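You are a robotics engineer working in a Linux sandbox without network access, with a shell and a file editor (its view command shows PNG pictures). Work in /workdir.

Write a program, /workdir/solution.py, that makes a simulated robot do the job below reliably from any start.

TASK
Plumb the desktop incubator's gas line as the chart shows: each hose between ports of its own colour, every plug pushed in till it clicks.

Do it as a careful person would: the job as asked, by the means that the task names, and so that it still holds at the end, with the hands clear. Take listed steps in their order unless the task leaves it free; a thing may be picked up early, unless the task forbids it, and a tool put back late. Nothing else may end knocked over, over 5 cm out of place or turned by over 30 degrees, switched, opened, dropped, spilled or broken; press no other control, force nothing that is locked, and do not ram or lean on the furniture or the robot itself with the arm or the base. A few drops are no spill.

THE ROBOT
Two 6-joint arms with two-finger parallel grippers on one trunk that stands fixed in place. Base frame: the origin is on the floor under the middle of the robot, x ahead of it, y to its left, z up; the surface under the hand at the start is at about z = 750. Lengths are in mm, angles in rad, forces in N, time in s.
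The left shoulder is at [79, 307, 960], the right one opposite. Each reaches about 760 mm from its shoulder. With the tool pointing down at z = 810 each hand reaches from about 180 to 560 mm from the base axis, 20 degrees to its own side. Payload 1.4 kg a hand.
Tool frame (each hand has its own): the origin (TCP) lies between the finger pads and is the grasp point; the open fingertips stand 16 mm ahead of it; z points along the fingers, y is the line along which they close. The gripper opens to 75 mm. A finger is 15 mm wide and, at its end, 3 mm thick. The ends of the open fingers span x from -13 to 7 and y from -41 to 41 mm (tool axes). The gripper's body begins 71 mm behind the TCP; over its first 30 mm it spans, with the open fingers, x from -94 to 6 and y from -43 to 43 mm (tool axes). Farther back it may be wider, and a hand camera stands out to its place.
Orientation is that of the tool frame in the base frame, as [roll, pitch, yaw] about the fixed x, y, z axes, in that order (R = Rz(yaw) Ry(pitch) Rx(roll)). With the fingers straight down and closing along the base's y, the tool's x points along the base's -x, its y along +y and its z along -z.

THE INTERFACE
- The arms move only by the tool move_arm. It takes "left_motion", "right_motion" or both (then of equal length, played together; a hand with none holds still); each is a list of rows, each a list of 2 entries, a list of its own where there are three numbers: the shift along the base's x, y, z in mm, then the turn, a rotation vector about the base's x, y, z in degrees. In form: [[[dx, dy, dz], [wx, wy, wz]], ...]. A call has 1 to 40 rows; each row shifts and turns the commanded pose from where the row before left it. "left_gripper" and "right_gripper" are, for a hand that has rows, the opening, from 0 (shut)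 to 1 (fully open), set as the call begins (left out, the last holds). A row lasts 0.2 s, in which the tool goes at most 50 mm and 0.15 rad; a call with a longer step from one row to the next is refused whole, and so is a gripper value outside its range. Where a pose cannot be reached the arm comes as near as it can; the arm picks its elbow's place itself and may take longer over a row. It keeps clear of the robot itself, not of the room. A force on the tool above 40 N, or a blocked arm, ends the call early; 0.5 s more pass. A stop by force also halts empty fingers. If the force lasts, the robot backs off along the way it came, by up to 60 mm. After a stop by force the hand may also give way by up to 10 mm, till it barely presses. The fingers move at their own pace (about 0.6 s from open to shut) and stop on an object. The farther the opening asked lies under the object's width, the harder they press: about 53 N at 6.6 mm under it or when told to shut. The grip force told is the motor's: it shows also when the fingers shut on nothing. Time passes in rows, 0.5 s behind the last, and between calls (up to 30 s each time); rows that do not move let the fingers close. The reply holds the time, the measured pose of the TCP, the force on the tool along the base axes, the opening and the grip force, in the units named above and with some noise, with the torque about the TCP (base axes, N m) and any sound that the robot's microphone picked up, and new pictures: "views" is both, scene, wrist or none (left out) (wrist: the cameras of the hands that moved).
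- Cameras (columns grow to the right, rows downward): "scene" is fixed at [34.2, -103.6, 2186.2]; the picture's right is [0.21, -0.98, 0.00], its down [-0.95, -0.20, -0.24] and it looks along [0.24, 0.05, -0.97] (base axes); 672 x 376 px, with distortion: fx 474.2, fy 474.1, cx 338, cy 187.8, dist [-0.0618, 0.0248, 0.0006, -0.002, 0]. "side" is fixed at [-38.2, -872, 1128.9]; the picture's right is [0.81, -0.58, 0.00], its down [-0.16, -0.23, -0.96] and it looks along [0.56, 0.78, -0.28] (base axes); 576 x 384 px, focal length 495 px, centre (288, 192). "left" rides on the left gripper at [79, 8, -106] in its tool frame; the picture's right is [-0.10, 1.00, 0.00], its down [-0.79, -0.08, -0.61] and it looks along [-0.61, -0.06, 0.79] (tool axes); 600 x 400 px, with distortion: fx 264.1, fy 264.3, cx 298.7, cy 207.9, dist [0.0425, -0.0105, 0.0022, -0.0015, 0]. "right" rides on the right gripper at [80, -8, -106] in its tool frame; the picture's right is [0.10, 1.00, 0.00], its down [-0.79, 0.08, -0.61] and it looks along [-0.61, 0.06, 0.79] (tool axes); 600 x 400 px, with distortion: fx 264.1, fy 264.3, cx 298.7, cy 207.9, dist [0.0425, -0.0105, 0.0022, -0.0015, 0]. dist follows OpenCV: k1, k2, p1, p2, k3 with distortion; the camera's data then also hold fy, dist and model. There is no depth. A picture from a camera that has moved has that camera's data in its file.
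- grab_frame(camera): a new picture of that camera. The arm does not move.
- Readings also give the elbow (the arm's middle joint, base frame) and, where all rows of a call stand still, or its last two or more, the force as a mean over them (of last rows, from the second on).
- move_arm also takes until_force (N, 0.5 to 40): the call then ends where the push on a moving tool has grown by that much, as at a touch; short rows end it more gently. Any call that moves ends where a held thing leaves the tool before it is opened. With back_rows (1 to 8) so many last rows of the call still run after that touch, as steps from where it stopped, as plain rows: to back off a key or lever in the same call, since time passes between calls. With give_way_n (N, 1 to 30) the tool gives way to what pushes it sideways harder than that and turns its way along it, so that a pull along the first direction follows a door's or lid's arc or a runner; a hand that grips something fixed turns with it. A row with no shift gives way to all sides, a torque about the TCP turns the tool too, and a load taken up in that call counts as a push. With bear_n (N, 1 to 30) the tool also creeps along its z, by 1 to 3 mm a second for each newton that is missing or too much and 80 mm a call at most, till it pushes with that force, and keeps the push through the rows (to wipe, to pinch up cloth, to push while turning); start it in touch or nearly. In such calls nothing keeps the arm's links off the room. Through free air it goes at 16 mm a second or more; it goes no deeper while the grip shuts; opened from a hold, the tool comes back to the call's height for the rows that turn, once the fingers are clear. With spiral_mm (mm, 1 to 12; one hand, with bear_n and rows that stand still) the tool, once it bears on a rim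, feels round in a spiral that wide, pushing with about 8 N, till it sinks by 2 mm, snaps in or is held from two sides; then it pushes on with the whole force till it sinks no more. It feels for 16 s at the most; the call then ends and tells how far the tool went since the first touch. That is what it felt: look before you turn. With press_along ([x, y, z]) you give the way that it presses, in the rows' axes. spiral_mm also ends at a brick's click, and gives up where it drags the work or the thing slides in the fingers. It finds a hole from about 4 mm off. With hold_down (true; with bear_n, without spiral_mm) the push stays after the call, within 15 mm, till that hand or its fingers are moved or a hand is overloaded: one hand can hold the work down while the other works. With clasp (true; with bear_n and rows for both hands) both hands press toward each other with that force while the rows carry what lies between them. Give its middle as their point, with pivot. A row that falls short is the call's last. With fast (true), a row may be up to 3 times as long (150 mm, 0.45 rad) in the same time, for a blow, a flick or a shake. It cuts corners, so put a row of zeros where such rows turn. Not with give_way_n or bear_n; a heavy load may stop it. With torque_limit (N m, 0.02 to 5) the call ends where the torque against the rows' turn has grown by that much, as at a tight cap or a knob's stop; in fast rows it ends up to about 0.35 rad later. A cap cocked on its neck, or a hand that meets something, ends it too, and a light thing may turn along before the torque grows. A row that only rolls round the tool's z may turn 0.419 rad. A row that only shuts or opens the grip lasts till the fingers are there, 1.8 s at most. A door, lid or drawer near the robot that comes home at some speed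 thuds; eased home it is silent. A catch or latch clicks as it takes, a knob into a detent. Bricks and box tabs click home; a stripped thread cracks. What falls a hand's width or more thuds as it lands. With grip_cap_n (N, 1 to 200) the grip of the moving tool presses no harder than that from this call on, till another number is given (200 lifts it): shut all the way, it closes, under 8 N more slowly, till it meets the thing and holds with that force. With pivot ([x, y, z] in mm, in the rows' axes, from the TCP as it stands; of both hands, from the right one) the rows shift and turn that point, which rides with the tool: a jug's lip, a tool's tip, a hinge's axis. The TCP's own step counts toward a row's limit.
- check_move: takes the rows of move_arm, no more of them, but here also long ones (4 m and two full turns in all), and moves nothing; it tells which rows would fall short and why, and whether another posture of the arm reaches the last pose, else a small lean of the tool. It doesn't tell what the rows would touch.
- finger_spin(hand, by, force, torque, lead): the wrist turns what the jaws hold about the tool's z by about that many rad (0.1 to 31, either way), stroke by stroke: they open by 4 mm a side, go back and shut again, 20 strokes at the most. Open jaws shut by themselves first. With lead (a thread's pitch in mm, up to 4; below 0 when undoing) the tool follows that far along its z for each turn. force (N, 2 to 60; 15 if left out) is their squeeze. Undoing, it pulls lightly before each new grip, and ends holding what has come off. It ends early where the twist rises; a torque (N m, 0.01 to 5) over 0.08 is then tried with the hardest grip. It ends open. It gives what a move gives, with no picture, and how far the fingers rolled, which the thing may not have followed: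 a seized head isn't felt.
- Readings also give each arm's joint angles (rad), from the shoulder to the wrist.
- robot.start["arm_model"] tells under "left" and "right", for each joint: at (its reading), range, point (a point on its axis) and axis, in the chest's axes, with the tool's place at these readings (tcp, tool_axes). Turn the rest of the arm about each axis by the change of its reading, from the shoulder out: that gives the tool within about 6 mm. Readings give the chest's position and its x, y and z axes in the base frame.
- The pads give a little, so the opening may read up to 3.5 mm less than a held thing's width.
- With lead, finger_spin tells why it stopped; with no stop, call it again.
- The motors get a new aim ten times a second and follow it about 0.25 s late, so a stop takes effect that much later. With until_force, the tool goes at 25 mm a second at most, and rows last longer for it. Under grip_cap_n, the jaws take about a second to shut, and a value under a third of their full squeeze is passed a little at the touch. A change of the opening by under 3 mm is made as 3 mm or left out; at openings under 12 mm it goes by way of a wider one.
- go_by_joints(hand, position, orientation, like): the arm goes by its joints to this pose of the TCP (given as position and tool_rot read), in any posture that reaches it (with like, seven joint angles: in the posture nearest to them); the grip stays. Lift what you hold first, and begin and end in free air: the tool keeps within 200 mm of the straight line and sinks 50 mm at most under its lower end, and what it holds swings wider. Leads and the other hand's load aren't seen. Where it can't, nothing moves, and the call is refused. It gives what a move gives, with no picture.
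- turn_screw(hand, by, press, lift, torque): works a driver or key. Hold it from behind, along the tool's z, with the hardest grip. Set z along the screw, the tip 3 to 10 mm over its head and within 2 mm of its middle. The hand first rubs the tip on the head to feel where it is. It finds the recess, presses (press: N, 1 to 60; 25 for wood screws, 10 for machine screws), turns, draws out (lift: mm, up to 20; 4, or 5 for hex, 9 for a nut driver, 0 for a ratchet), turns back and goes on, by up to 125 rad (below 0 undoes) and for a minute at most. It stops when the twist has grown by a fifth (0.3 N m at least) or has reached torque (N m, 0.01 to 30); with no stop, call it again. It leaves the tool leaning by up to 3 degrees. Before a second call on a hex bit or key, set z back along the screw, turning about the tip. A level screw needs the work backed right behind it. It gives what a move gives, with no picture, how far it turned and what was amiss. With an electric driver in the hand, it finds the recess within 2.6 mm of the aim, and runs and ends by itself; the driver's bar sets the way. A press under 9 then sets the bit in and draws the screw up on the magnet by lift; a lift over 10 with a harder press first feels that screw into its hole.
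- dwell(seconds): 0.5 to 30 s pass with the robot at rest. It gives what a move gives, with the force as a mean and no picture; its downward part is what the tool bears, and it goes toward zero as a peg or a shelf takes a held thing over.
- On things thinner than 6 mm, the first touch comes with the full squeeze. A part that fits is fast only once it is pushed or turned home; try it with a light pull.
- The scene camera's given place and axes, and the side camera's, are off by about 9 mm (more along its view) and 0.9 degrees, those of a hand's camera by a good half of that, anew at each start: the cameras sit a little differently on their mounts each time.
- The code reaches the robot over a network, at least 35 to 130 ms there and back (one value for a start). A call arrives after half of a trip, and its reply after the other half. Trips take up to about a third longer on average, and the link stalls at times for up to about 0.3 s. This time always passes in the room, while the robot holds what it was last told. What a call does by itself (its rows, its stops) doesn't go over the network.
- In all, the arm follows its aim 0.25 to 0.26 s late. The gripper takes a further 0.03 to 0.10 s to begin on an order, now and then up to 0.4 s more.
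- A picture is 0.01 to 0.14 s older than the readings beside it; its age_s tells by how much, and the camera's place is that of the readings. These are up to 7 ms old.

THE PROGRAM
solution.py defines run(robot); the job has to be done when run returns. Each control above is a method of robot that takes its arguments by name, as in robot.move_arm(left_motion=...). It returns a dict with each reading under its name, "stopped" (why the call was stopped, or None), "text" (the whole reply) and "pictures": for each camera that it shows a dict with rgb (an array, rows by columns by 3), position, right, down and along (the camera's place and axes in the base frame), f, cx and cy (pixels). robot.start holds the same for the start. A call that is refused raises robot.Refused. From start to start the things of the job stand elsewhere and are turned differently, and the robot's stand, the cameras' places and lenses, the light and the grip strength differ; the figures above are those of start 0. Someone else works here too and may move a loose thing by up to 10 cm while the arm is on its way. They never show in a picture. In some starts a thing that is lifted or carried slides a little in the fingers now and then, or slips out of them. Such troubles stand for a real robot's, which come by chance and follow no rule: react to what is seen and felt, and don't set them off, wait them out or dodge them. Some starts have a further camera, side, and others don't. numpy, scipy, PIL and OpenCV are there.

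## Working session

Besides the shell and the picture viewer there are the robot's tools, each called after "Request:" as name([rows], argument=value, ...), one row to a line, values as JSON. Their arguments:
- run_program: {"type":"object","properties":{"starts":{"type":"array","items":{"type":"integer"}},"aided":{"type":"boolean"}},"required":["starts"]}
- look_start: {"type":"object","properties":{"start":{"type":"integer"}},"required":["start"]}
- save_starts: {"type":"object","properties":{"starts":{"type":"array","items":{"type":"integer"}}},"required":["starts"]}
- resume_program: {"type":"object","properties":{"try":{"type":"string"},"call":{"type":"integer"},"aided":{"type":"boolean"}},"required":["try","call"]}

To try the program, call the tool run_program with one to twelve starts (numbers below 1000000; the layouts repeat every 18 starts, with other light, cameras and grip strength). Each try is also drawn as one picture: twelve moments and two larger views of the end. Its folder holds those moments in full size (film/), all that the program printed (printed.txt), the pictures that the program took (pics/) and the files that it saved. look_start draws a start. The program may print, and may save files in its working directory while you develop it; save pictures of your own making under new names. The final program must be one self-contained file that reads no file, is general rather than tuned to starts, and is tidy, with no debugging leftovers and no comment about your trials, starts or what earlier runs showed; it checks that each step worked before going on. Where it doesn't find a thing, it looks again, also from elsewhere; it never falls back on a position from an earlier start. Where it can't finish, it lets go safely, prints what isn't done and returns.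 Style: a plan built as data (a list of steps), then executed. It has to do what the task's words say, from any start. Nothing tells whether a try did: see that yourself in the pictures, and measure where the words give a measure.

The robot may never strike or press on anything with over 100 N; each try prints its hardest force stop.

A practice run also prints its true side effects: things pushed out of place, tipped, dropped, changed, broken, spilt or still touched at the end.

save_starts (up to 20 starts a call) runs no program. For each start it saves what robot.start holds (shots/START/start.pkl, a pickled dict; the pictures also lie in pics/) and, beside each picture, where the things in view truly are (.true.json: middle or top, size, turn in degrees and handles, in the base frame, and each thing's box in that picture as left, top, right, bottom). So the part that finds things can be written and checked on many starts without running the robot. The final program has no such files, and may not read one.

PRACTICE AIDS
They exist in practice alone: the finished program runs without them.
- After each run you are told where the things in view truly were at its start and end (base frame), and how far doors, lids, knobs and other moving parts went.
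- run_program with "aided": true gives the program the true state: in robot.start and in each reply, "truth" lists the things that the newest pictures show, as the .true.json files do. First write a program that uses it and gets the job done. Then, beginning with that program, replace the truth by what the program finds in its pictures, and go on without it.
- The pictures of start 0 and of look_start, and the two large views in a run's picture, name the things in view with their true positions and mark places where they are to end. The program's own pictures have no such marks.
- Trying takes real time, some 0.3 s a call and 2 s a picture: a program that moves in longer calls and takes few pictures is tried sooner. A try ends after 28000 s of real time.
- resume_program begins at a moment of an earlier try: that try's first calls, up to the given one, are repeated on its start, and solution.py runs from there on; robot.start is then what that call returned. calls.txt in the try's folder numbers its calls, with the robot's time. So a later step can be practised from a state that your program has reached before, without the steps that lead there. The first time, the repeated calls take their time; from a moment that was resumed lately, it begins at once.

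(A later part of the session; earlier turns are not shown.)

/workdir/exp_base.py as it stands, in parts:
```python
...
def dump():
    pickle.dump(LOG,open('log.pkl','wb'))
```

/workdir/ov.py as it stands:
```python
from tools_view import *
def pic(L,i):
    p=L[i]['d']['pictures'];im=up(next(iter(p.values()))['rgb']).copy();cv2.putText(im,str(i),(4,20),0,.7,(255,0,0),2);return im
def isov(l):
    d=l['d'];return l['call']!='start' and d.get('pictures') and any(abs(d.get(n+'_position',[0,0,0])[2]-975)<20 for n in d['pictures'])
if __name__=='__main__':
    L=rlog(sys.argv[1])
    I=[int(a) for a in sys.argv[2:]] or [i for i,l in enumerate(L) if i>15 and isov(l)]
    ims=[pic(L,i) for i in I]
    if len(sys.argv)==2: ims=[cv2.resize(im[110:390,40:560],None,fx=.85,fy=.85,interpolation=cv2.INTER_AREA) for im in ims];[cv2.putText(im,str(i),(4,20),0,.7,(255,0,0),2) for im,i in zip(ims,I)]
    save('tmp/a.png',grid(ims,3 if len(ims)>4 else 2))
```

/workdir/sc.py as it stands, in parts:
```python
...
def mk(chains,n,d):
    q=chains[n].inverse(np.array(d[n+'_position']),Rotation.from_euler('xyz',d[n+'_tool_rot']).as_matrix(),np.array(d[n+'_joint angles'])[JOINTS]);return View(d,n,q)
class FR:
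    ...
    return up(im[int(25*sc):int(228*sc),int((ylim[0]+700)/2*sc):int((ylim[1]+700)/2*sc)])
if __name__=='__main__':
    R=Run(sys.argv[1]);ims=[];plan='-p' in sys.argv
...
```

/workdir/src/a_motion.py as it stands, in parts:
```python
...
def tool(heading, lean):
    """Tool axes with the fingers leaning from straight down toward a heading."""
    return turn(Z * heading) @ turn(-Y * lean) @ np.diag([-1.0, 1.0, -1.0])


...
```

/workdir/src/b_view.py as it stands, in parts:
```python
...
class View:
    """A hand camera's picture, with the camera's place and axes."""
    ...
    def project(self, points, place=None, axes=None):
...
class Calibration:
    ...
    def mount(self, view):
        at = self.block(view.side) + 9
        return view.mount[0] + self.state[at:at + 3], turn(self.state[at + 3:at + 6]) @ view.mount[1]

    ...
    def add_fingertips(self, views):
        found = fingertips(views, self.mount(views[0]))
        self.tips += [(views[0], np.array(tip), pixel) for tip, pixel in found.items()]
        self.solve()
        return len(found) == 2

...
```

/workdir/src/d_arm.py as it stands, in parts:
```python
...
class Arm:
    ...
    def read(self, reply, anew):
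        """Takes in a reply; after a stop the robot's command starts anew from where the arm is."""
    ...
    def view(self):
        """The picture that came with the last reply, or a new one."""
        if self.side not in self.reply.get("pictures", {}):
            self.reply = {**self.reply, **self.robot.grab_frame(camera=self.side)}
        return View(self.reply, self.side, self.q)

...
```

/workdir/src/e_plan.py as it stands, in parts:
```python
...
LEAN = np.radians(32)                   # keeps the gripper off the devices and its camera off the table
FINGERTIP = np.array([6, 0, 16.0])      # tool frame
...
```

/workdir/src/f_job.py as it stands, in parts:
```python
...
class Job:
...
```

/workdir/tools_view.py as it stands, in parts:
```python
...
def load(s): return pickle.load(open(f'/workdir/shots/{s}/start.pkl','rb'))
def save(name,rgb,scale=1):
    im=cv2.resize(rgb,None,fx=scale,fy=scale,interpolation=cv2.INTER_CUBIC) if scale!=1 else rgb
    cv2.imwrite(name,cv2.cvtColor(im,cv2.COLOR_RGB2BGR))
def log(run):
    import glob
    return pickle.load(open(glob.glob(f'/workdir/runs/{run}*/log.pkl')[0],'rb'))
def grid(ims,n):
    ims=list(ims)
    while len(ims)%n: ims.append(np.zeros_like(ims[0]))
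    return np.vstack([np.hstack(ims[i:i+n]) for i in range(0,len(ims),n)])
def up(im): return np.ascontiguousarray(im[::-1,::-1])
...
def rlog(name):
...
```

```bash
cd /workdir && python3 -c "
import pickle
L=pickle.load(open('runs/018_start1/log.pkl','rb'))
for i in (29,32,35,43,48):
    d=L[i]['d'];t=d.get('truth');print(i,L[i]['call'],type(t), (list(t) if isinstance(t,dict) else len(t or [])))
t=L[35]['d']['truth']
import json;print(json.dumps(t)[:2500])
print(L[35]['d']['text'])
"; cat tools_view.py
```

```text
29 move_arm <class 'list'> 16
32 move_arm <class 'list'> 16
35 move_arm <class 'list'> 16
43 move_arm <class 'list'> 16
48 move_arm <class 'list'> 16
[{"name": "black gas hose", "centre": [356.0, 394.0, 753.0], "corners": [[303.0, 442.0, 753.0], [284.0, 396.0, 753.0], [425.0, 329.0, 758.0], [450.0, 384.0, 758.0]], "top_z": 758.0}, {"name": "black hose plug", "centre": [470.0, 375.0, 758.0], "size": [16.0, 16.0, 48.0], "yaw": -115.0, "tilt": 90, "foot_top_z": [750.0, 766.0]}, {"name": "black hose plug", "centre": [445.0, 320.0, 758.0], "size": [16.0, 16.0, 48.0], "yaw": -115.0, "tilt": 90, "foot_top_z": [750.0, 766.0]}, {"name": "black gas hose", "centre": [298.0, 77.0, 756.0], "corners": [[356.0, 146.0, 758.0], [229.0, 55.0, 759.0], [253.0, 18.0, 753.0], [389.0, 106.0, 760.0]], "top_z": 760.0}, {"name": "black hose plug", "centre": [375.0, 157.0, 758.0], "size": [16.0, 16.0, 48.0], "yaw": -61.0, "tilt": 90, "foot_top_z": [749.0, 767.0]}, {"name": "black hose plug", "centre": [406.0, 120.0, 759.0], "size": [16.0, 16.0, 48.0], "yaw": -52.0, "tilt": 86, "foot_top_z": [748.0, 769.0]}, {"name": "yellow gas hose", "centre": [332.0, 223.0, 753.0], "corners": [[422.0, 260.0, 758.0], [260.0, 245.0, 753.0], [262.0, 195.0, 753.0], [427.0, 200.0, 758.0]], "top_z": 758.0},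 {"name": "yellow hose plug", "centre": [444.0, 262.0, 758.0], "size": [16.0, 16.0, 48.0], "yaw": -85.0, "tilt": 90, "foot_top_z": [750.0, 766.0]}, {"name": "yellow hose plug", "centre": [449.0, 202.0, 758.0], "size": [16.0, 16.0, 48.0], "yaw": -85.0, "tilt": 90, "foot_top_z": [750.0, 766.0]}, {"name": "blue gas hose", "centre": [312.0, 45.0, 755.0], "corners": [[248.0, 88.0, 753.0], [235.0, 49.0, 755.0], [385.0, -28.0, 758.0], [411.0, 47.0, 758.0]], "top_z": 758.0}, {"name": "blue hose plug", "centre": [432.0, 39.0, 758.0], "size": [16.0, 16.0, 48.0], "yaw": -110.0, "tilt": 90, "foot_top_z": [749.0, 767.0]}, {"name": "blue hose plug", "centre": [404.0, -39.0, 758.0], "size": [16.0, 16.0, 48.0], "yaw": -120.0, "tilt": 90, "foot_top_z": [749.0, 767.0]}, {"name": "green gas hose", "centre": [332.0, -58.0, 753.0], "corners": [[281.0, -9.0, 753.0], [258.0, -47.0, 753.0], [400.0, -124.0, 758.0], [426.0, -71.0, 758.0]], "top_z": 758.0}, {"name": "green hose plug", "centre": [446.0, -80.0, 758.0], "size": [16.0, 16.0, 48.0], "yaw": -116.0, "tilt": 90, "foot_top_z": [750.0, 766.0]}, {"name": "green hose plug", "centre": [420.0, -134.0, 758.0], "size": [16.0, 16.0, 48.0], "yaw": -116.0, "tilt": 90, "foot_top_z": [750.0, 766.0]}, {"name": "blue gas hose", "centre": [408.0, -340.0, 762.0], "corners": [[358.0, -290.0, 757.0], [338.0, -330.0, 753.0], [467.0, -4
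t: 85.0
left_position: [370.1, 495.8, 963.4]
left_tool_rot: [3.139, 0.025, -3.096]
left_ft_force: [0.3, -0.3, -0.7]
left_wrist_torque: [0.03, -0.01, -0.02]
left_finger_gap: 0.0
left_grip_force: 38.8
left_joint angles: [-0.513, 0.506, 0.0, 1.25, 1.363, 1.56, -0.469]
left_elbow: [189.1, 372.9, 1191.0]
right_position: [526.2, -321.6, 806.8]
right_tool_rot: [3.096, 0.639, 3.086]
right_ft_force: [1.1, 1.2, 0.0]
right_wrist_torque: [-0.05, 0.11, 0.01]
right_finger_gap: 14.5
right_grip_force: 57.9
right_joint angles: [-0.065, 0.565, 0.0, 1.918, 0.021, 1.52, -0.007]
right_elbow: [221.0, -310.0, 1183.0]
right joints allow a turn about the tool's z of: [2.094, -2.094]
chest position: [0.0, 0.0, 960.0]
chest axes: [[1.0, 0.0003, 0.0], [-0.0003, 1.0, 0.0], [0.0, 0.0, 1.0]]
heard: snap
stops so far: 1
stopped in row 8 (right hand): the arm was blocked; the commanded pose is now the measured one
import pickle, numpy as np, cv2, sys, json
def load(s): return pickle.load(open(f'/workdir/shots/{s}/start.pkl','rb'))
def save(name,rgb,scale=1):
    im=cv2.resize(rgb,None,fx=scale,fy=scale,interpolation=cv2.INTER_CUBIC) if scale!=1 else rgb
    cv2.imwrite(name,cv2.cvtColor(im,cv2.COLOR_RGB2BGR))
def log(run):
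    import glob
    return pickle.load(open(glob.glob(f'/workdir/runs/{run}*/log.pkl')[0],'rb'))
def grid(ims,n):
    ims=list(ims)
    while len(ims)%n: ims.append(np.zeros_like(ims[0]))
    return np.vstack([np.hstack(ims[i:i+n]) for i in range(0,len(ims),n)])
def up(im): return np.ascontiguousarray(im[::-1,::-1])
def plot(series,w=900,h=260,ylim=None,xs=None,title=''):
    im=np.full((h,w,3),255,np.uint8);cols=[(200,0,0),(0,130,0),(0,0,220),(200,120,0),(150,0,150),(0,150,150),(0,0,0)]
    lo,hi=ylim or (min(map(np.min,series)),max(map(np.max,series)))
    st=10**np.floor(np.log10((hi-lo)/2.5))
    for y in np.arange(np.ceil(lo/st)*st,hi,st):
        v=int(h-8-(y-lo)/(hi-lo)*(h-16));cv2.line(im,(30,v),(w,v),(225,225,225));cv2.putText(im,f'{y:g}',(0,v+3),0,.35,(0,0,0))
    for s,c in zip(series,cols):
        x=np.arange(len(s)) if xs is None else np.array(xs);x=(x-x.min())/(x.max()-x.min())*(w-40)+35
        P=np.c_[x,h-8-(np.array(s)-lo)/(hi-lo)*(h-16)].astype(np.int32);cv2.polylines(im,[P],False,c,1,cv2.LINE_AA)
        for p in P: cv2.circle(im,tuple(map(int,p)),1,c,-1)
    cv2.putText(im,title,(40,14),0,.5,(0,0,0));return im
class Pic(dict):
    def __missing__(s,k):
        if k=='rgb': return cv2.cvtColor(cv2.imread(s['file']),cv2.COLOR_BGR2RGB)
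        raise KeyError(k)
def rlog(name):
    import glob
    L=pickle.load(open(f'/workdir/runs/{name}/log.pkl','rb'))
    F={n:sorted(glob.glob(f'/workdir/runs/{name}/pics/*_{n}.png'),key=lambda f:int(f.split('/')[-1].split('_')[0])) for n in ('left','right','scene','side')}
    for l in L:
        P=l['d'].get('pictures') or {}
        for n in P:
            f=F[n].pop(0) if F[n] else None
            if 'rgb' not in P[n]: P[n]=Pic(P[n],file=f)
            elif CHECK: CHECK.append(np.abs(P[n]['rgb'].astype(int)-Pic(file=f)['rgb']).max())
    return L
CHECK=[]
def views(L): return [(n,l['d'],l['d']['pictures'][n]) for l in L[1:] for n in ('left','right') if n in l['d'].get('pictures',{})]
```

```bash
cd /workdir && python3 -c "
import pickle
L=pickle.load(open('runs/018_start1/log.pkl','rb'))
for i in (25,29,32,33,34,35,43,46,48,56,61):
    t=L[i]['d']['truth'];print(i,[(p['name'][:10],p.get('centre'),p.get('yaw'),p.get('tilt')) for p in t if p.get('centre',[0,0])[1]<-200], list(L[i]['d']['pictures']))
"
python3 ov.py 018_start1 29 34 35 43 48 61
```

```text
25 [('blue gas h', [361.0, -438.0, 753.0], None, None)] ['right']
29 [('blue gas h', [383.0, -354.0, 762.0], None, None)] ['right']
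32 [('blue gas h', [404.0, -342.0, 763.0], None, None)] ['right']
33 [('blue gas h', [405.0, -342.0, 763.0], None, None)] ['right']
34 [('blue gas h', [406.0, -341.0, 763.0], None, None)] ['right']
35 [('blue gas h', [408.0, -340.0, 762.0], None, None)] ['right']
43 [('blue gas h', [404.0, -340.0, 757.0], None, None)] ['right']
46 [('blue gas h', [407.0, -340.0, 755.0], None, None)] ['right']
48 [('blue gas h', [418.0, -338.0, 755.0], None, None)] ['right']
56 [('blue gas h', [418.0, -344.0, 755.0], None, None)] ['right']
61 [('blue gas h', [419.0, -344.0, 755.0], None, None)] ['right']
```

View /workdir/tmp/a.png

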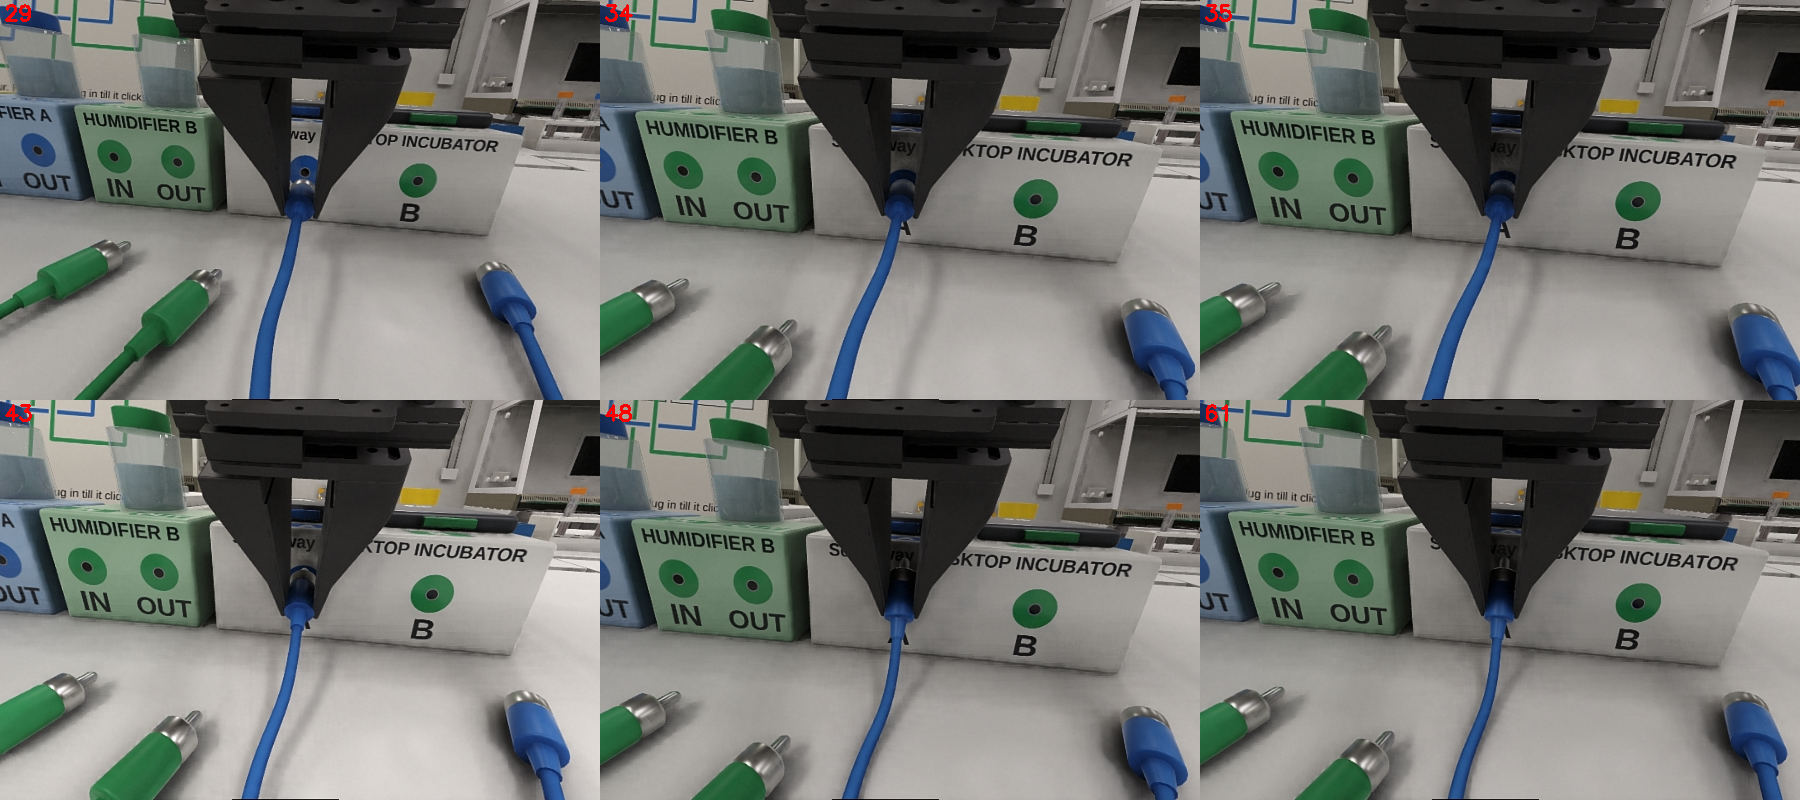

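```bash
cd /workdir && cat > tmp/v1.py <<'E'
from ov import *
L=rlog(sys.argv[1]);I=[int(a) for a in sys.argv[2:]]
ims=[]
for i in I:
    p=L[i]['d']['pictures'];im=up(next(iter(p.values()))['rgb'])
    im=cv2.resize(im[135:255,255:345],None,fx=3.3,fy=3.3,interpolation=cv2.INTER_CUBIC);cv2.putText(im,str(i),(4,20),0,.7,(255,0,0),2);ims.append(im)
save('tmp/a.png',grid(ims,6))
E
cp tmp/v1.py hv.py; python3 hv.py 017_start1 28 49 67 86 107 144 164 186 224 259 320 465
```

```text
Traceback (most recent call last):
  File "/workdir/hv.py", line 5, in <module>
    p=L[i]['d']['pictures'];im=up(next(iter(p.values()))['rgb'])
                                  ~~~~^^^^^^^^^^^^^^^^^^
StopIteration
```

View /workdir/tmp/a.png

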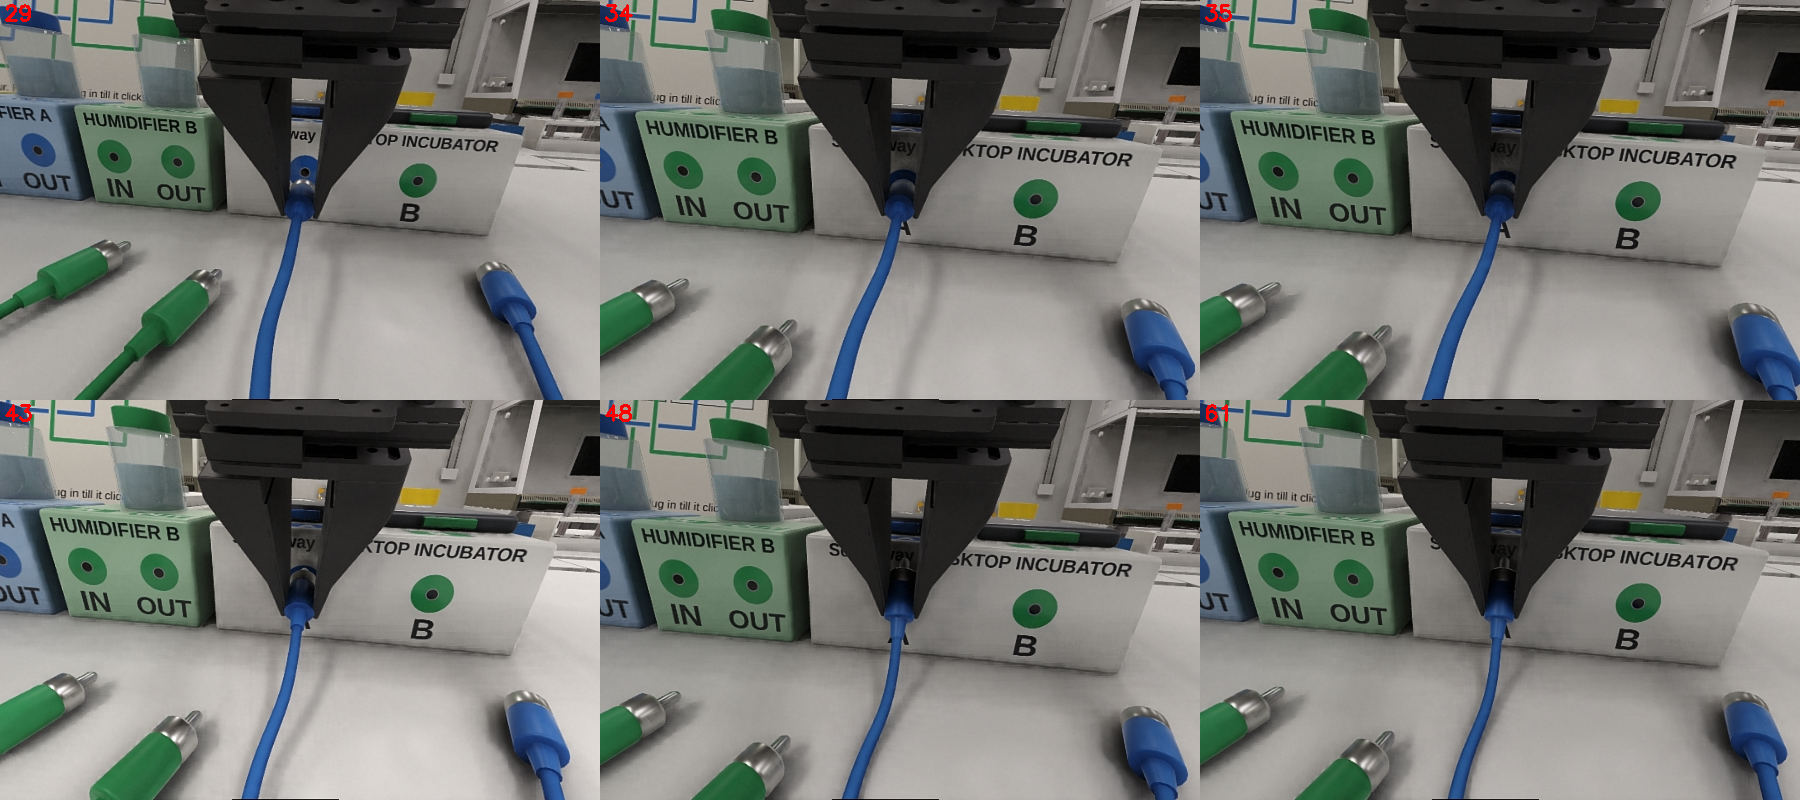

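```bash
cd /workdir && I=$(grep stand runs/017_start1/notes.txt | sed 's/\[\([0-9]*\)\].*/\1/' | tr '\n' ' '); echo $I; python3 hv.py 017_start1 $I
```

```text
28 49 67 86 107 144 164 186 224 259 320 466
```

View /workdir/tmp/a.png

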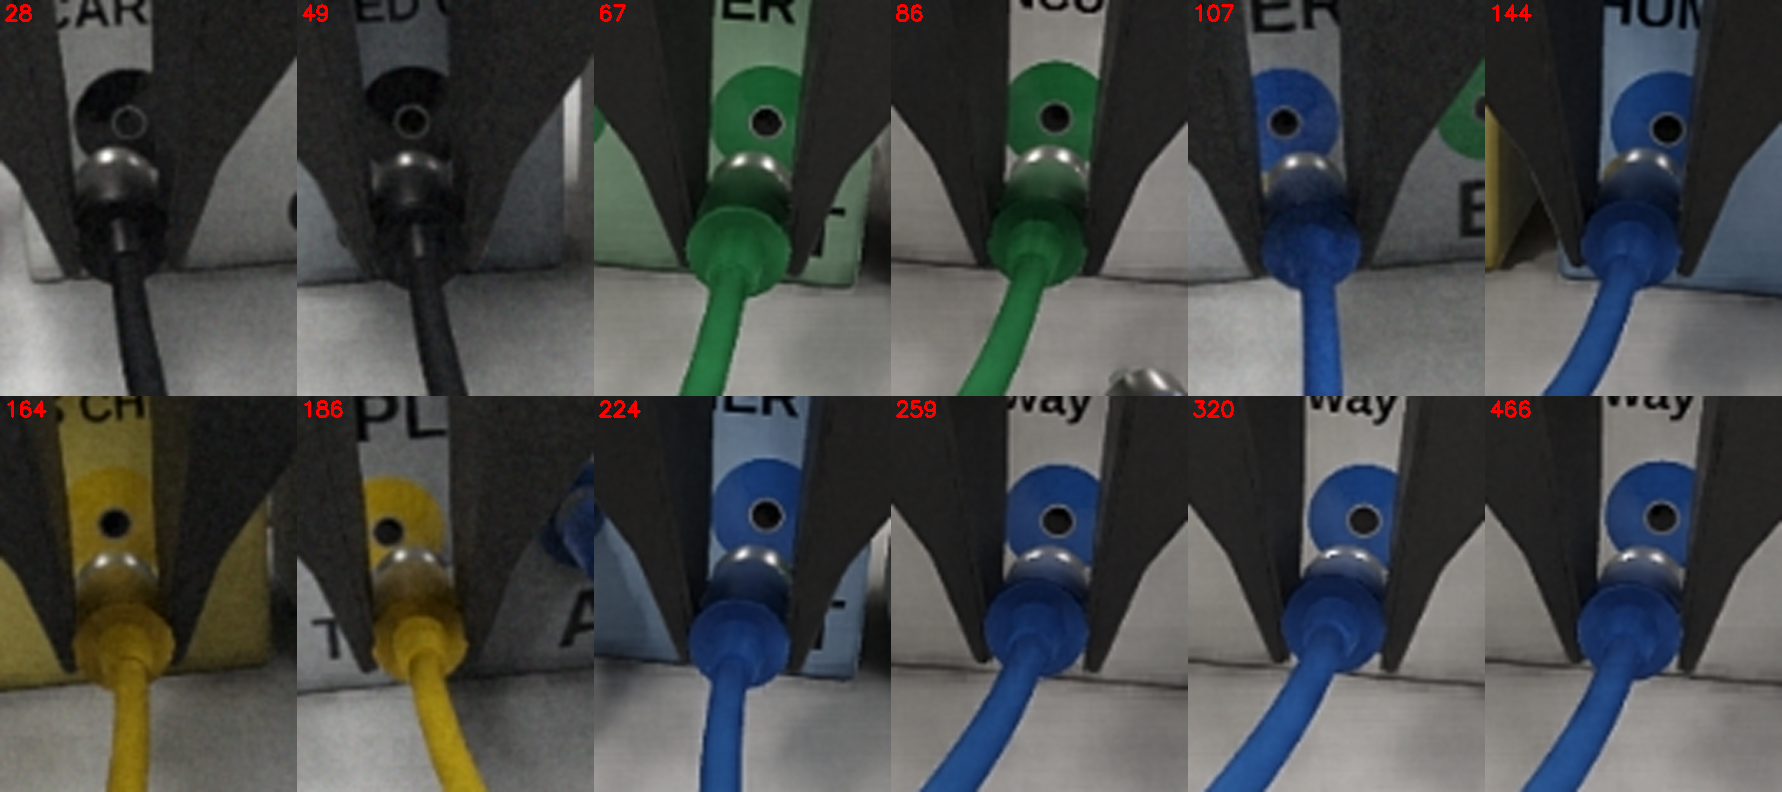

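```bash
cd /workdir && ls runs | tr '\n' ' '; for r in runs/01[0-6]*; do if [ -f $r/notes.txt ]; then echo $r $(grep -E "push" $r/notes.txt | awk '{printf "%s%s ", $3, ($4=="snap"?"*":"")}' | cut -c1-200) ; fi; done; for r in runs/*; do if [ -f $r/log.pkl ]; then echo -n "$r:$(grep -c stand $r/notes.txt 2>/dev/null):$(du -m $r/log.pkl | cut -f1) "; fi; done; df -h . | tail -1
```

```text
002_start0 003_start0 004_start0 005_start1 006_start0 007_start0 008_start0 009_start0 010_start0 012_start0 012_start10 012_start11 012_start14 012_start15 012_start16 012_start3 012_start5 012_start7 013_start0 013_start3 013_start7 014_start0 014_start3 014_start5 014_start7 015_start0 015_start3 015_start5 015_start7 016_start0 016_start7 017_start0 017_start1 017_start10 017_start11 017_start2 017_start3 017_start4 017_start5 017_start6 017_start7 017_start8 017_start9 018_start1 018_start5 runs/013_start0 21 28* 28 34* 34* 34* 34* 34* 34* 34* 34*
runs/013_start3 21 28* 28 34* 34* 34 34 34* 34* 34* 34* 34 34 34 34 34 34 34 34* 34* 34*
runs/013_start7 21 28* 28 34* 34* 34* 34 34 34 34 34 34 34 34* 34* 34* 34* 34*
runs/014_start0
runs/014_start3
runs/014_start5
runs/014_start7
runs/015_start0 22 28 34* 28 34* 28 34 28 34 28* 28* 28*
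runs/015_start3 22 28 34* 28* 28 34* 28 34*
runs/015_start5 22 28* 28 34* 28* 28* 28 34* 28* 28 34* 28* 28 34 28 34 28 34 28 34 28 34 28 34 28 34 28 34 28* 28* 28*
runs/015_start7 22 28 34* 28* 28 34* 28* 28 34* 28* 28 34* 28* 28* 28 34*
runs/016_start0
runs/016_start7
runs/002_start0::28 runs/003_start0::3 runs/004_start0::6 runs/005_start1::4 runs/006_start0::17 runs/007_start0::7 runs/008_start0::10 runs/009_start0::9 runs/010_start0::1 runs/012_start0::14 runs/012_start10::14 runs/012_start11::14 runs/012_start14::14 runs/012_start15::14 runs/012_start16::14 runs/012_start3::14 runs/012_start5::14 runs/012_start7::14 runs/013_start0:9:51 runs/013_start3:11:53 runs/013_start7:10:50 runs/014_start0:0:12 runs/014_start3:0:12 runs/014_start5:0:12 runs/014_start7:0:12 runs/015_start0:5:51 runs/015_start3:4:45 runs/015_start5:12:164 runs/015_start7:10:169 runs/016_start0:0:48 runs/016_start7:0:33 runs/017_start1:12:182 runs/018_start1:0:1 runs/018_start5:0:1 /dev/vda        252G  3.8G   78G   5% /
```

```bash
cd /workdir && grep -B1 -A4 stand runs/015_start5/notes.txt | head -40; grep -A4 stand runs/013_start3/notes.txt | head -20; python3 -c "
import pickle
for r in ('015_start5','013_start3'):
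    try:
        K=pickle.load(open(f'runs/{r}/keep.pkl','rb'));print(r,type(K),len(K),[type(x) for x in K[-1]])
    except Exception as e: print(r,e)
"; ls runs/013_start3 runs/015_start5
```

```text
[27] SEAT gas OUT
[28]   stand 3 15.0
[29]   land 0 0 [ 2.1 -0.7  1.4]
[30]   land 0 0 [ 1.1  1.9 -0.8]
[31]   land 0 0 [ 2.  -1.2  1.2]
[32]   land 0 0 [ 2.8 -1.   0.4]
--
[48] SEAT humidifier B OUT
[49]   stand 4 15.0
[50]   land 0 0 [ 1.6 -0.1  0.2]
[51]   push 28 None False [5.9 2.4 0.1]
[52]   push 34 snap True [11.6 -0.9  3.2]
[64]    pair black 3 3 [11.3, 198.0, 198.0]
--
[85] SEAT incubator B
[86]   stand 2 14.9
[87]   land 0 0 [1.8 0.6 0.3]
[88]   push 28 snap False [ 9.7 -0.4  0.6]
[98]    pair black 3 3 [10.5, 198.0, 198.0]
[98]    pair blue 4 4 [15.2, 198.0, 198.0]
--
[103] SEAT humidifier B IN
[104]   stand 4 15.0
[105]   land 0 0 [ 1.  -0.9  0.3]
[106]   push 28 snap False [ 9.  -0.   1.1]
[116]    pair black 3 3 [12.0, 198.0, 198.0]
[116]    pair blue 4 4 [17.0, 198.0, 198.0]
--
[121] SEAT humidifier A OUT
[122]   stand 4 14.6
[123]   land 0 0 [ 0.7 -0.9  1. ]
[124]   push 28 None False [4.3 0.4 1.5]
[125]   push 34 snap True [10.7 -1.5  3.4]
[137]    pair black 3 3 [12.2, 198.0, 198.0]
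--
[158] SEAT splitter TEST
[159]   stand 5 15.0
[160]   land 0 0 [ 0.3  0.8 -0.5]
[161]   push 28 snap False [ 6.9 -1.9  0.5]
[171]    pair black 3 3 [17.0, 198.0, 198.0]
[23]  stand 3 [-0.5 -0.1  0.4  1.3 -2.2  0.7] 15.0
[24]   land 0 0 [-4.1  0.5 -1.1]
[25]   push 21 None None [-0.9 -0.8  0.5]
[26]   push 28 snap None [3.2 0.8 0.3]
[29] filter IN left [441.4 332.8] -54 t 62.5
--
[35]  stand 5 [-1.4 -0.3  1.5  2.9 -2.6  0.5] 14.3
[36]   land 0 0 [-4.4  2.3 -2.6]
[37]   land 0 0 [-3.5 -1.1  0.2]
[38]   push 28 None None [-0.4  0.2  0.9]
[39] STOP stopped in row 8 (left hand): the arm was blocked; the commanded pose is now the measured one
--
[52]  stand 6 [-0.7  0.2  1.6  2.6 -2.6  0.6] 14.5
[53]   land 0 0 [-6.4 -0.1 -0.8]
[54] STOP stopped in row 8 (left hand): the arm was blocked; the commanded pose is now the measured one
[54]   push 34 snap stopped in row 8 (left hand): the arm was blocked; the commanded pose is now the measured one [ 2.3 -0.9  2.6]
[57] splitter IN left [489.4 170.3] -54 t 126.7
--
[67]  stand 5 [ 3.1  0.4  1.5  2.2 -4.  -2.6] 14.3
[68]   land 0 0 [-7.4 -0.6  0.9]
015_start5 [Errno 2] No such file or directory: 'runs/015_start5/keep.pkl'
013_start3 [Errno 2] No such file or directory: 'runs/013_start3/keep.pkl'
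runs/013_start3:
calls.txt
film
film.png
log.pkl
notes.txt
pics
printed.txt
solution.py

runs/015_start5:
calls.txt
film
film.png
log.pkl
notes.txt
pics
printed.txt
solution.py
```

```bash
cd /workdir && cat > hp.py <<'E'
# held-plug fit on recorded stand pictures
exec(open('sc.py').read().split("if __name__")[0])
import re
def stands(name):
    L=rlog(name);job=Job(FR(L[0]['d']));C=job.calibration
    for side in('left','right'):
        I=[i for i,l in enumerate(L[:16]) if l['call']=='move_arm' and side in (l['d'].get('pictures') or {})][:6]
        C.add_fingertips([mk(C.chains,side,L[i]['d']) for i in I])
    N=open(f'runs/{name}/notes.txt').read().split('\n');out=[]
    for k,l in enumerate(N):
        if ' stand ' in l:
            i=int(l[1:l.index(']')]);side=next(iter(L[i]['d']['pictures']));v=mk(C.chains,side,L[i]['d']);v.rgb/=np.percentile(v.rgb,90)
            rest=[]
            for m in N[k+1:]:
                if 'land' in m or 'push' in m: rest.append(m)
                elif 'STOP' not in m: break
            P=[m.split()[2]+'*'*('snap' in m) for m in rest if 'push' in m]
            out.append((name,i,v,C.mount(v),' '.join(P[:4])+('..'+P[-1] if len(P)>4 else ''),[m[m.rindex('['):] for m in rest if 'push' in m][:2]))
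    return out
def crop(v,mount,arcs,txt,S=4):
    c=v.project(np.array([0,0,6.]),*mount).round().astype(int);x0,y0=c[0]-32,c[1]-30
    im=cv2.resize(np.clip(v.rgb[y0:y0+75,x0:x0+64],0,1)**.7*255,None,fx=S,fy=S,interpolation=cv2.INTER_CUBIC).clip(0,255).astype(np.uint8)
    for p in v.project(arcs,*mount): cv2.circle(im,(int((p[0]-x0+.5)*S),int((p[1]-y0+.5)*S)),1,(255,0,0),-1)
    im=up(im)
    for k,t in enumerate(txt): cv2.putText(im,t,(2,14+16*k),0,.5,(255,0,255),2)
    return im
if __name__=='__main__':
    D=sum((stands(n) for n in ('017_start1','015_start5','015_start7','015_start0','015_start3','013_start3','013_start7','013_start0')),[])
    pickle.dump([(n,i,v.__dict__,m,p,z) for n,i,v,m,p,z in D],open('tmp/stands.pkl','wb'));print(len(D))
    f=tool(0,LEAN);a,u=f.T@X,f.T@Z;m=FINGERTIP+8*u+1.5*a
    arc=lambda s,r,A:m+s*a+r*(np.outer(np.cos(A),u)+np.outer(np.sin(A),Y))
    arcs=np.vstack([arc(-10,8,np.linspace(-2.6,2.6,21)),arc(18,7,np.linspace(-1,1,7)),arc(10,8,np.linspace(-1,1,7)),[[7,9,16],[7,-9,16]]])
    save('tmp/a.png',grid([crop(v,mo,arcs,[str(i),p]) for n,i,v,mo,p,z in D[:21]],7))
E
python3 hp.py
```

```text
73
```

View /workdir/tmp/a.png

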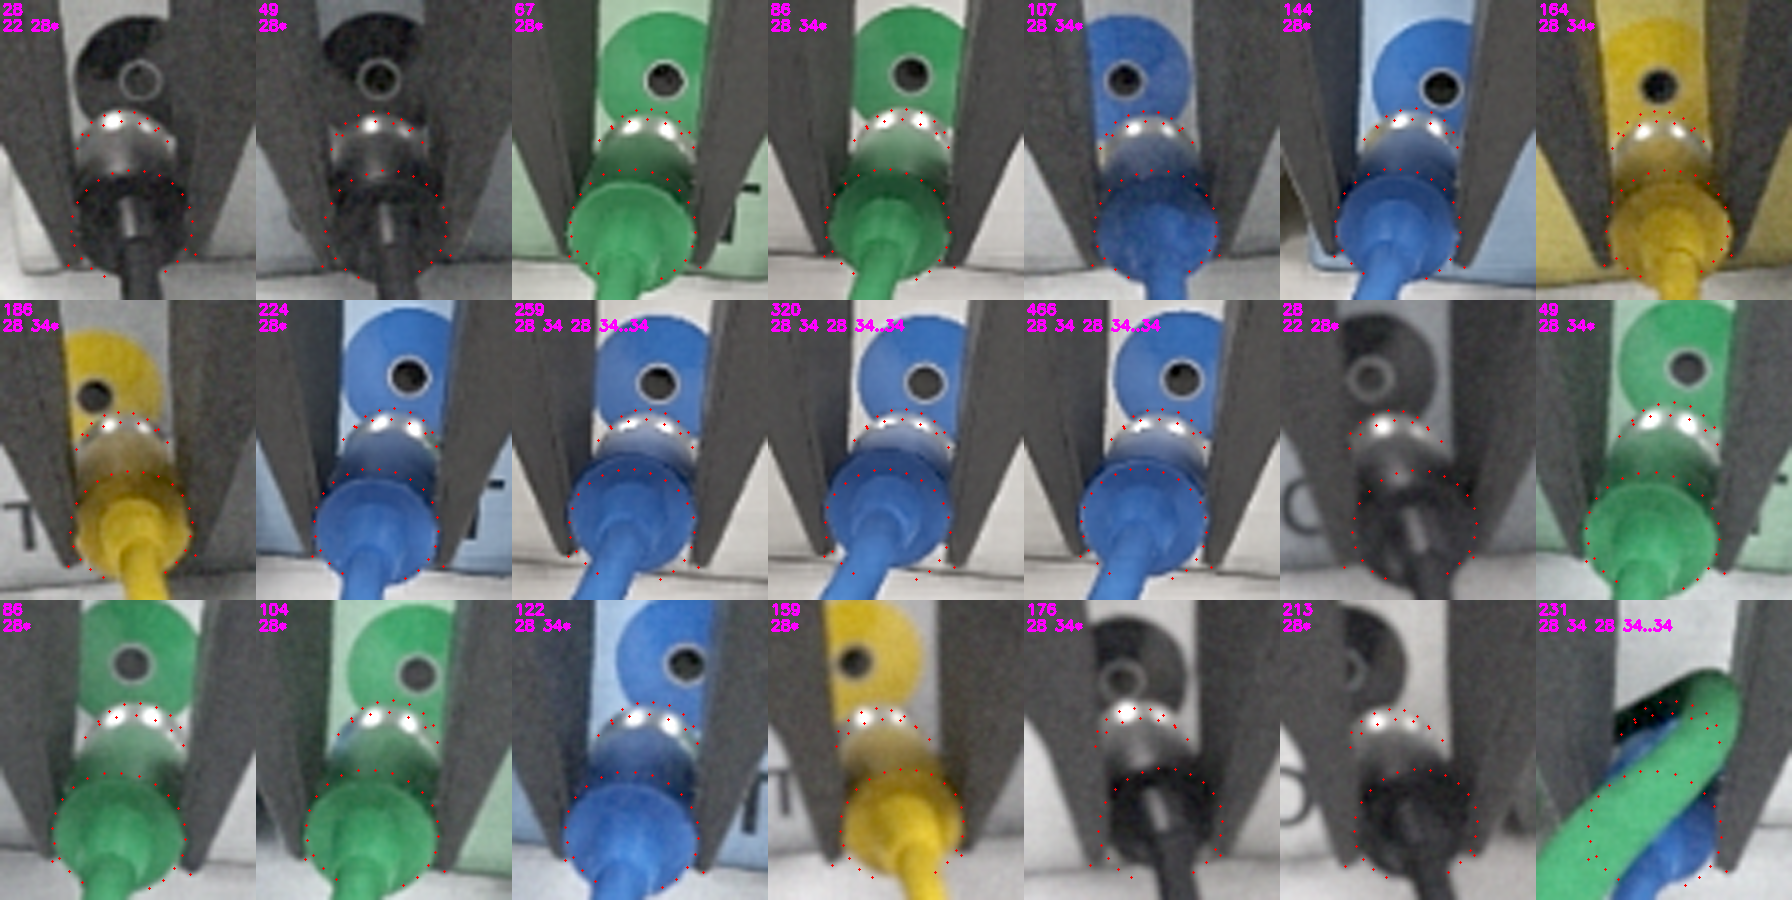

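```bash
cd /workdir && cat > hp2.py <<'E'
exec(open('hp.py').read().split("if __name__")[0])
D=[]
for n,i,d,m,p,z in pickle.load(open('tmp/stands.pkl','rb')):
    v=View.__new__(View);v.__dict__=d;D.append((n,i,v,m,p,z))
f=tool(0,LEAN);a,u=f.T@X,f.T@Z;M=FINGERTIP+8*u+1.5*a
def rim(view,mount,centre,radius,angles,aside):
    # edge strength of an arc for each rise
    rise=np.arange(-8,8.1,.25);spokes=np.outer(np.cos(angles),u)+np.outer(np.sin(angles),Y)
    img=np.sqrt(np.maximum(view.rgb,0))
    sample=lambda r:cv2.remap(img,view.project(centre+aside*Y+rise[:,None,None]*u+r*spokes,*mount).astype(np.float32),None,cv2.INTER_LINEAR)
    step=sample(radius-.7)-sample(radius+.7)
    return rise,step
def fit(v,mo):
    best=None
    for aside in np.arange(-1.5,1.6,.5):
        A=np.linspace(-.8,.8,9);rise,top=rim(v,mo,M-10*a,7.7,A,aside)
        lo=np.linspace(1.75,2.55,6);_,l=rim(v,mo,M-10*a,7.7,lo,aside);_,r=rim(v,mo,M-10*a,7.7,-lo,aside)
        _,fr=rim(v,mo,M+18*a,7,np.linspace(-.7,.7,9),aside)
        n=lambda s:np.linalg.norm(s.mean(1),axis=1)
        rear=np.sqrt(n(top))+np.sqrt(n(l))+np.sqrt(n(r));front=fr.min(2).mean(1) if 0 else (fr.mean(2)).mean(1)
        front=n(fr)*(fr[...,:].mean(1).max(1)>0)
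        if best is None or rear.max()>best[0]: best=rear.max(),rise[rear.argmax()],rise[front.argmax()],front.max(),aside
    return best
ims=[]
for n,i,v,mo,p,z in D:
    s,r,fr,fs,aside=fit(v,mo)
    arc=lambda s,r,A,h:M+s*a+h*u+aside*Y+r*(np.outer(np.cos(A),u)+np.outer(np.sin(A),Y))
    arcs=np.vstack([arc(-10,7.7,np.linspace(-2.6,2.6,21),r),arc(18,7,np.linspace(-1,1,7),fr)])
    ims.append(crop(v,mo,arcs,[f'{i} {p[:9]}',f'{r:.1f} {fr:.1f}',f'{s:.2f} {fs:.2f}'],S=3))
    print(n[2:],i,f'rear {r:.1f} front {fr:.1f} tilt {np.degrees((fr-r)/28):.0f} | {s:.2f} {fs:.2f}',p,z[-1:])
save('tmp/a.png',grid(ims[:40],10));save('tmp/b.png',grid(ims[40:],10))
E
python3 hp2.py
```

```text
Traceback (most recent call last):
  File "/workdir/hp2.py", line 1, in <module>
    exec(open('hp.py').read().split("if __name__")[0])
    ~~~~^^^^^^^^^^^^^^^^^^^^^^^^^^^^^^^^^^^^^^^^^^^^^^
  File "<string>", line 2
    exec(open('sc.py').read().split("
                                    ^
SyntaxError: unterminated string literal (detected at line 2)
```

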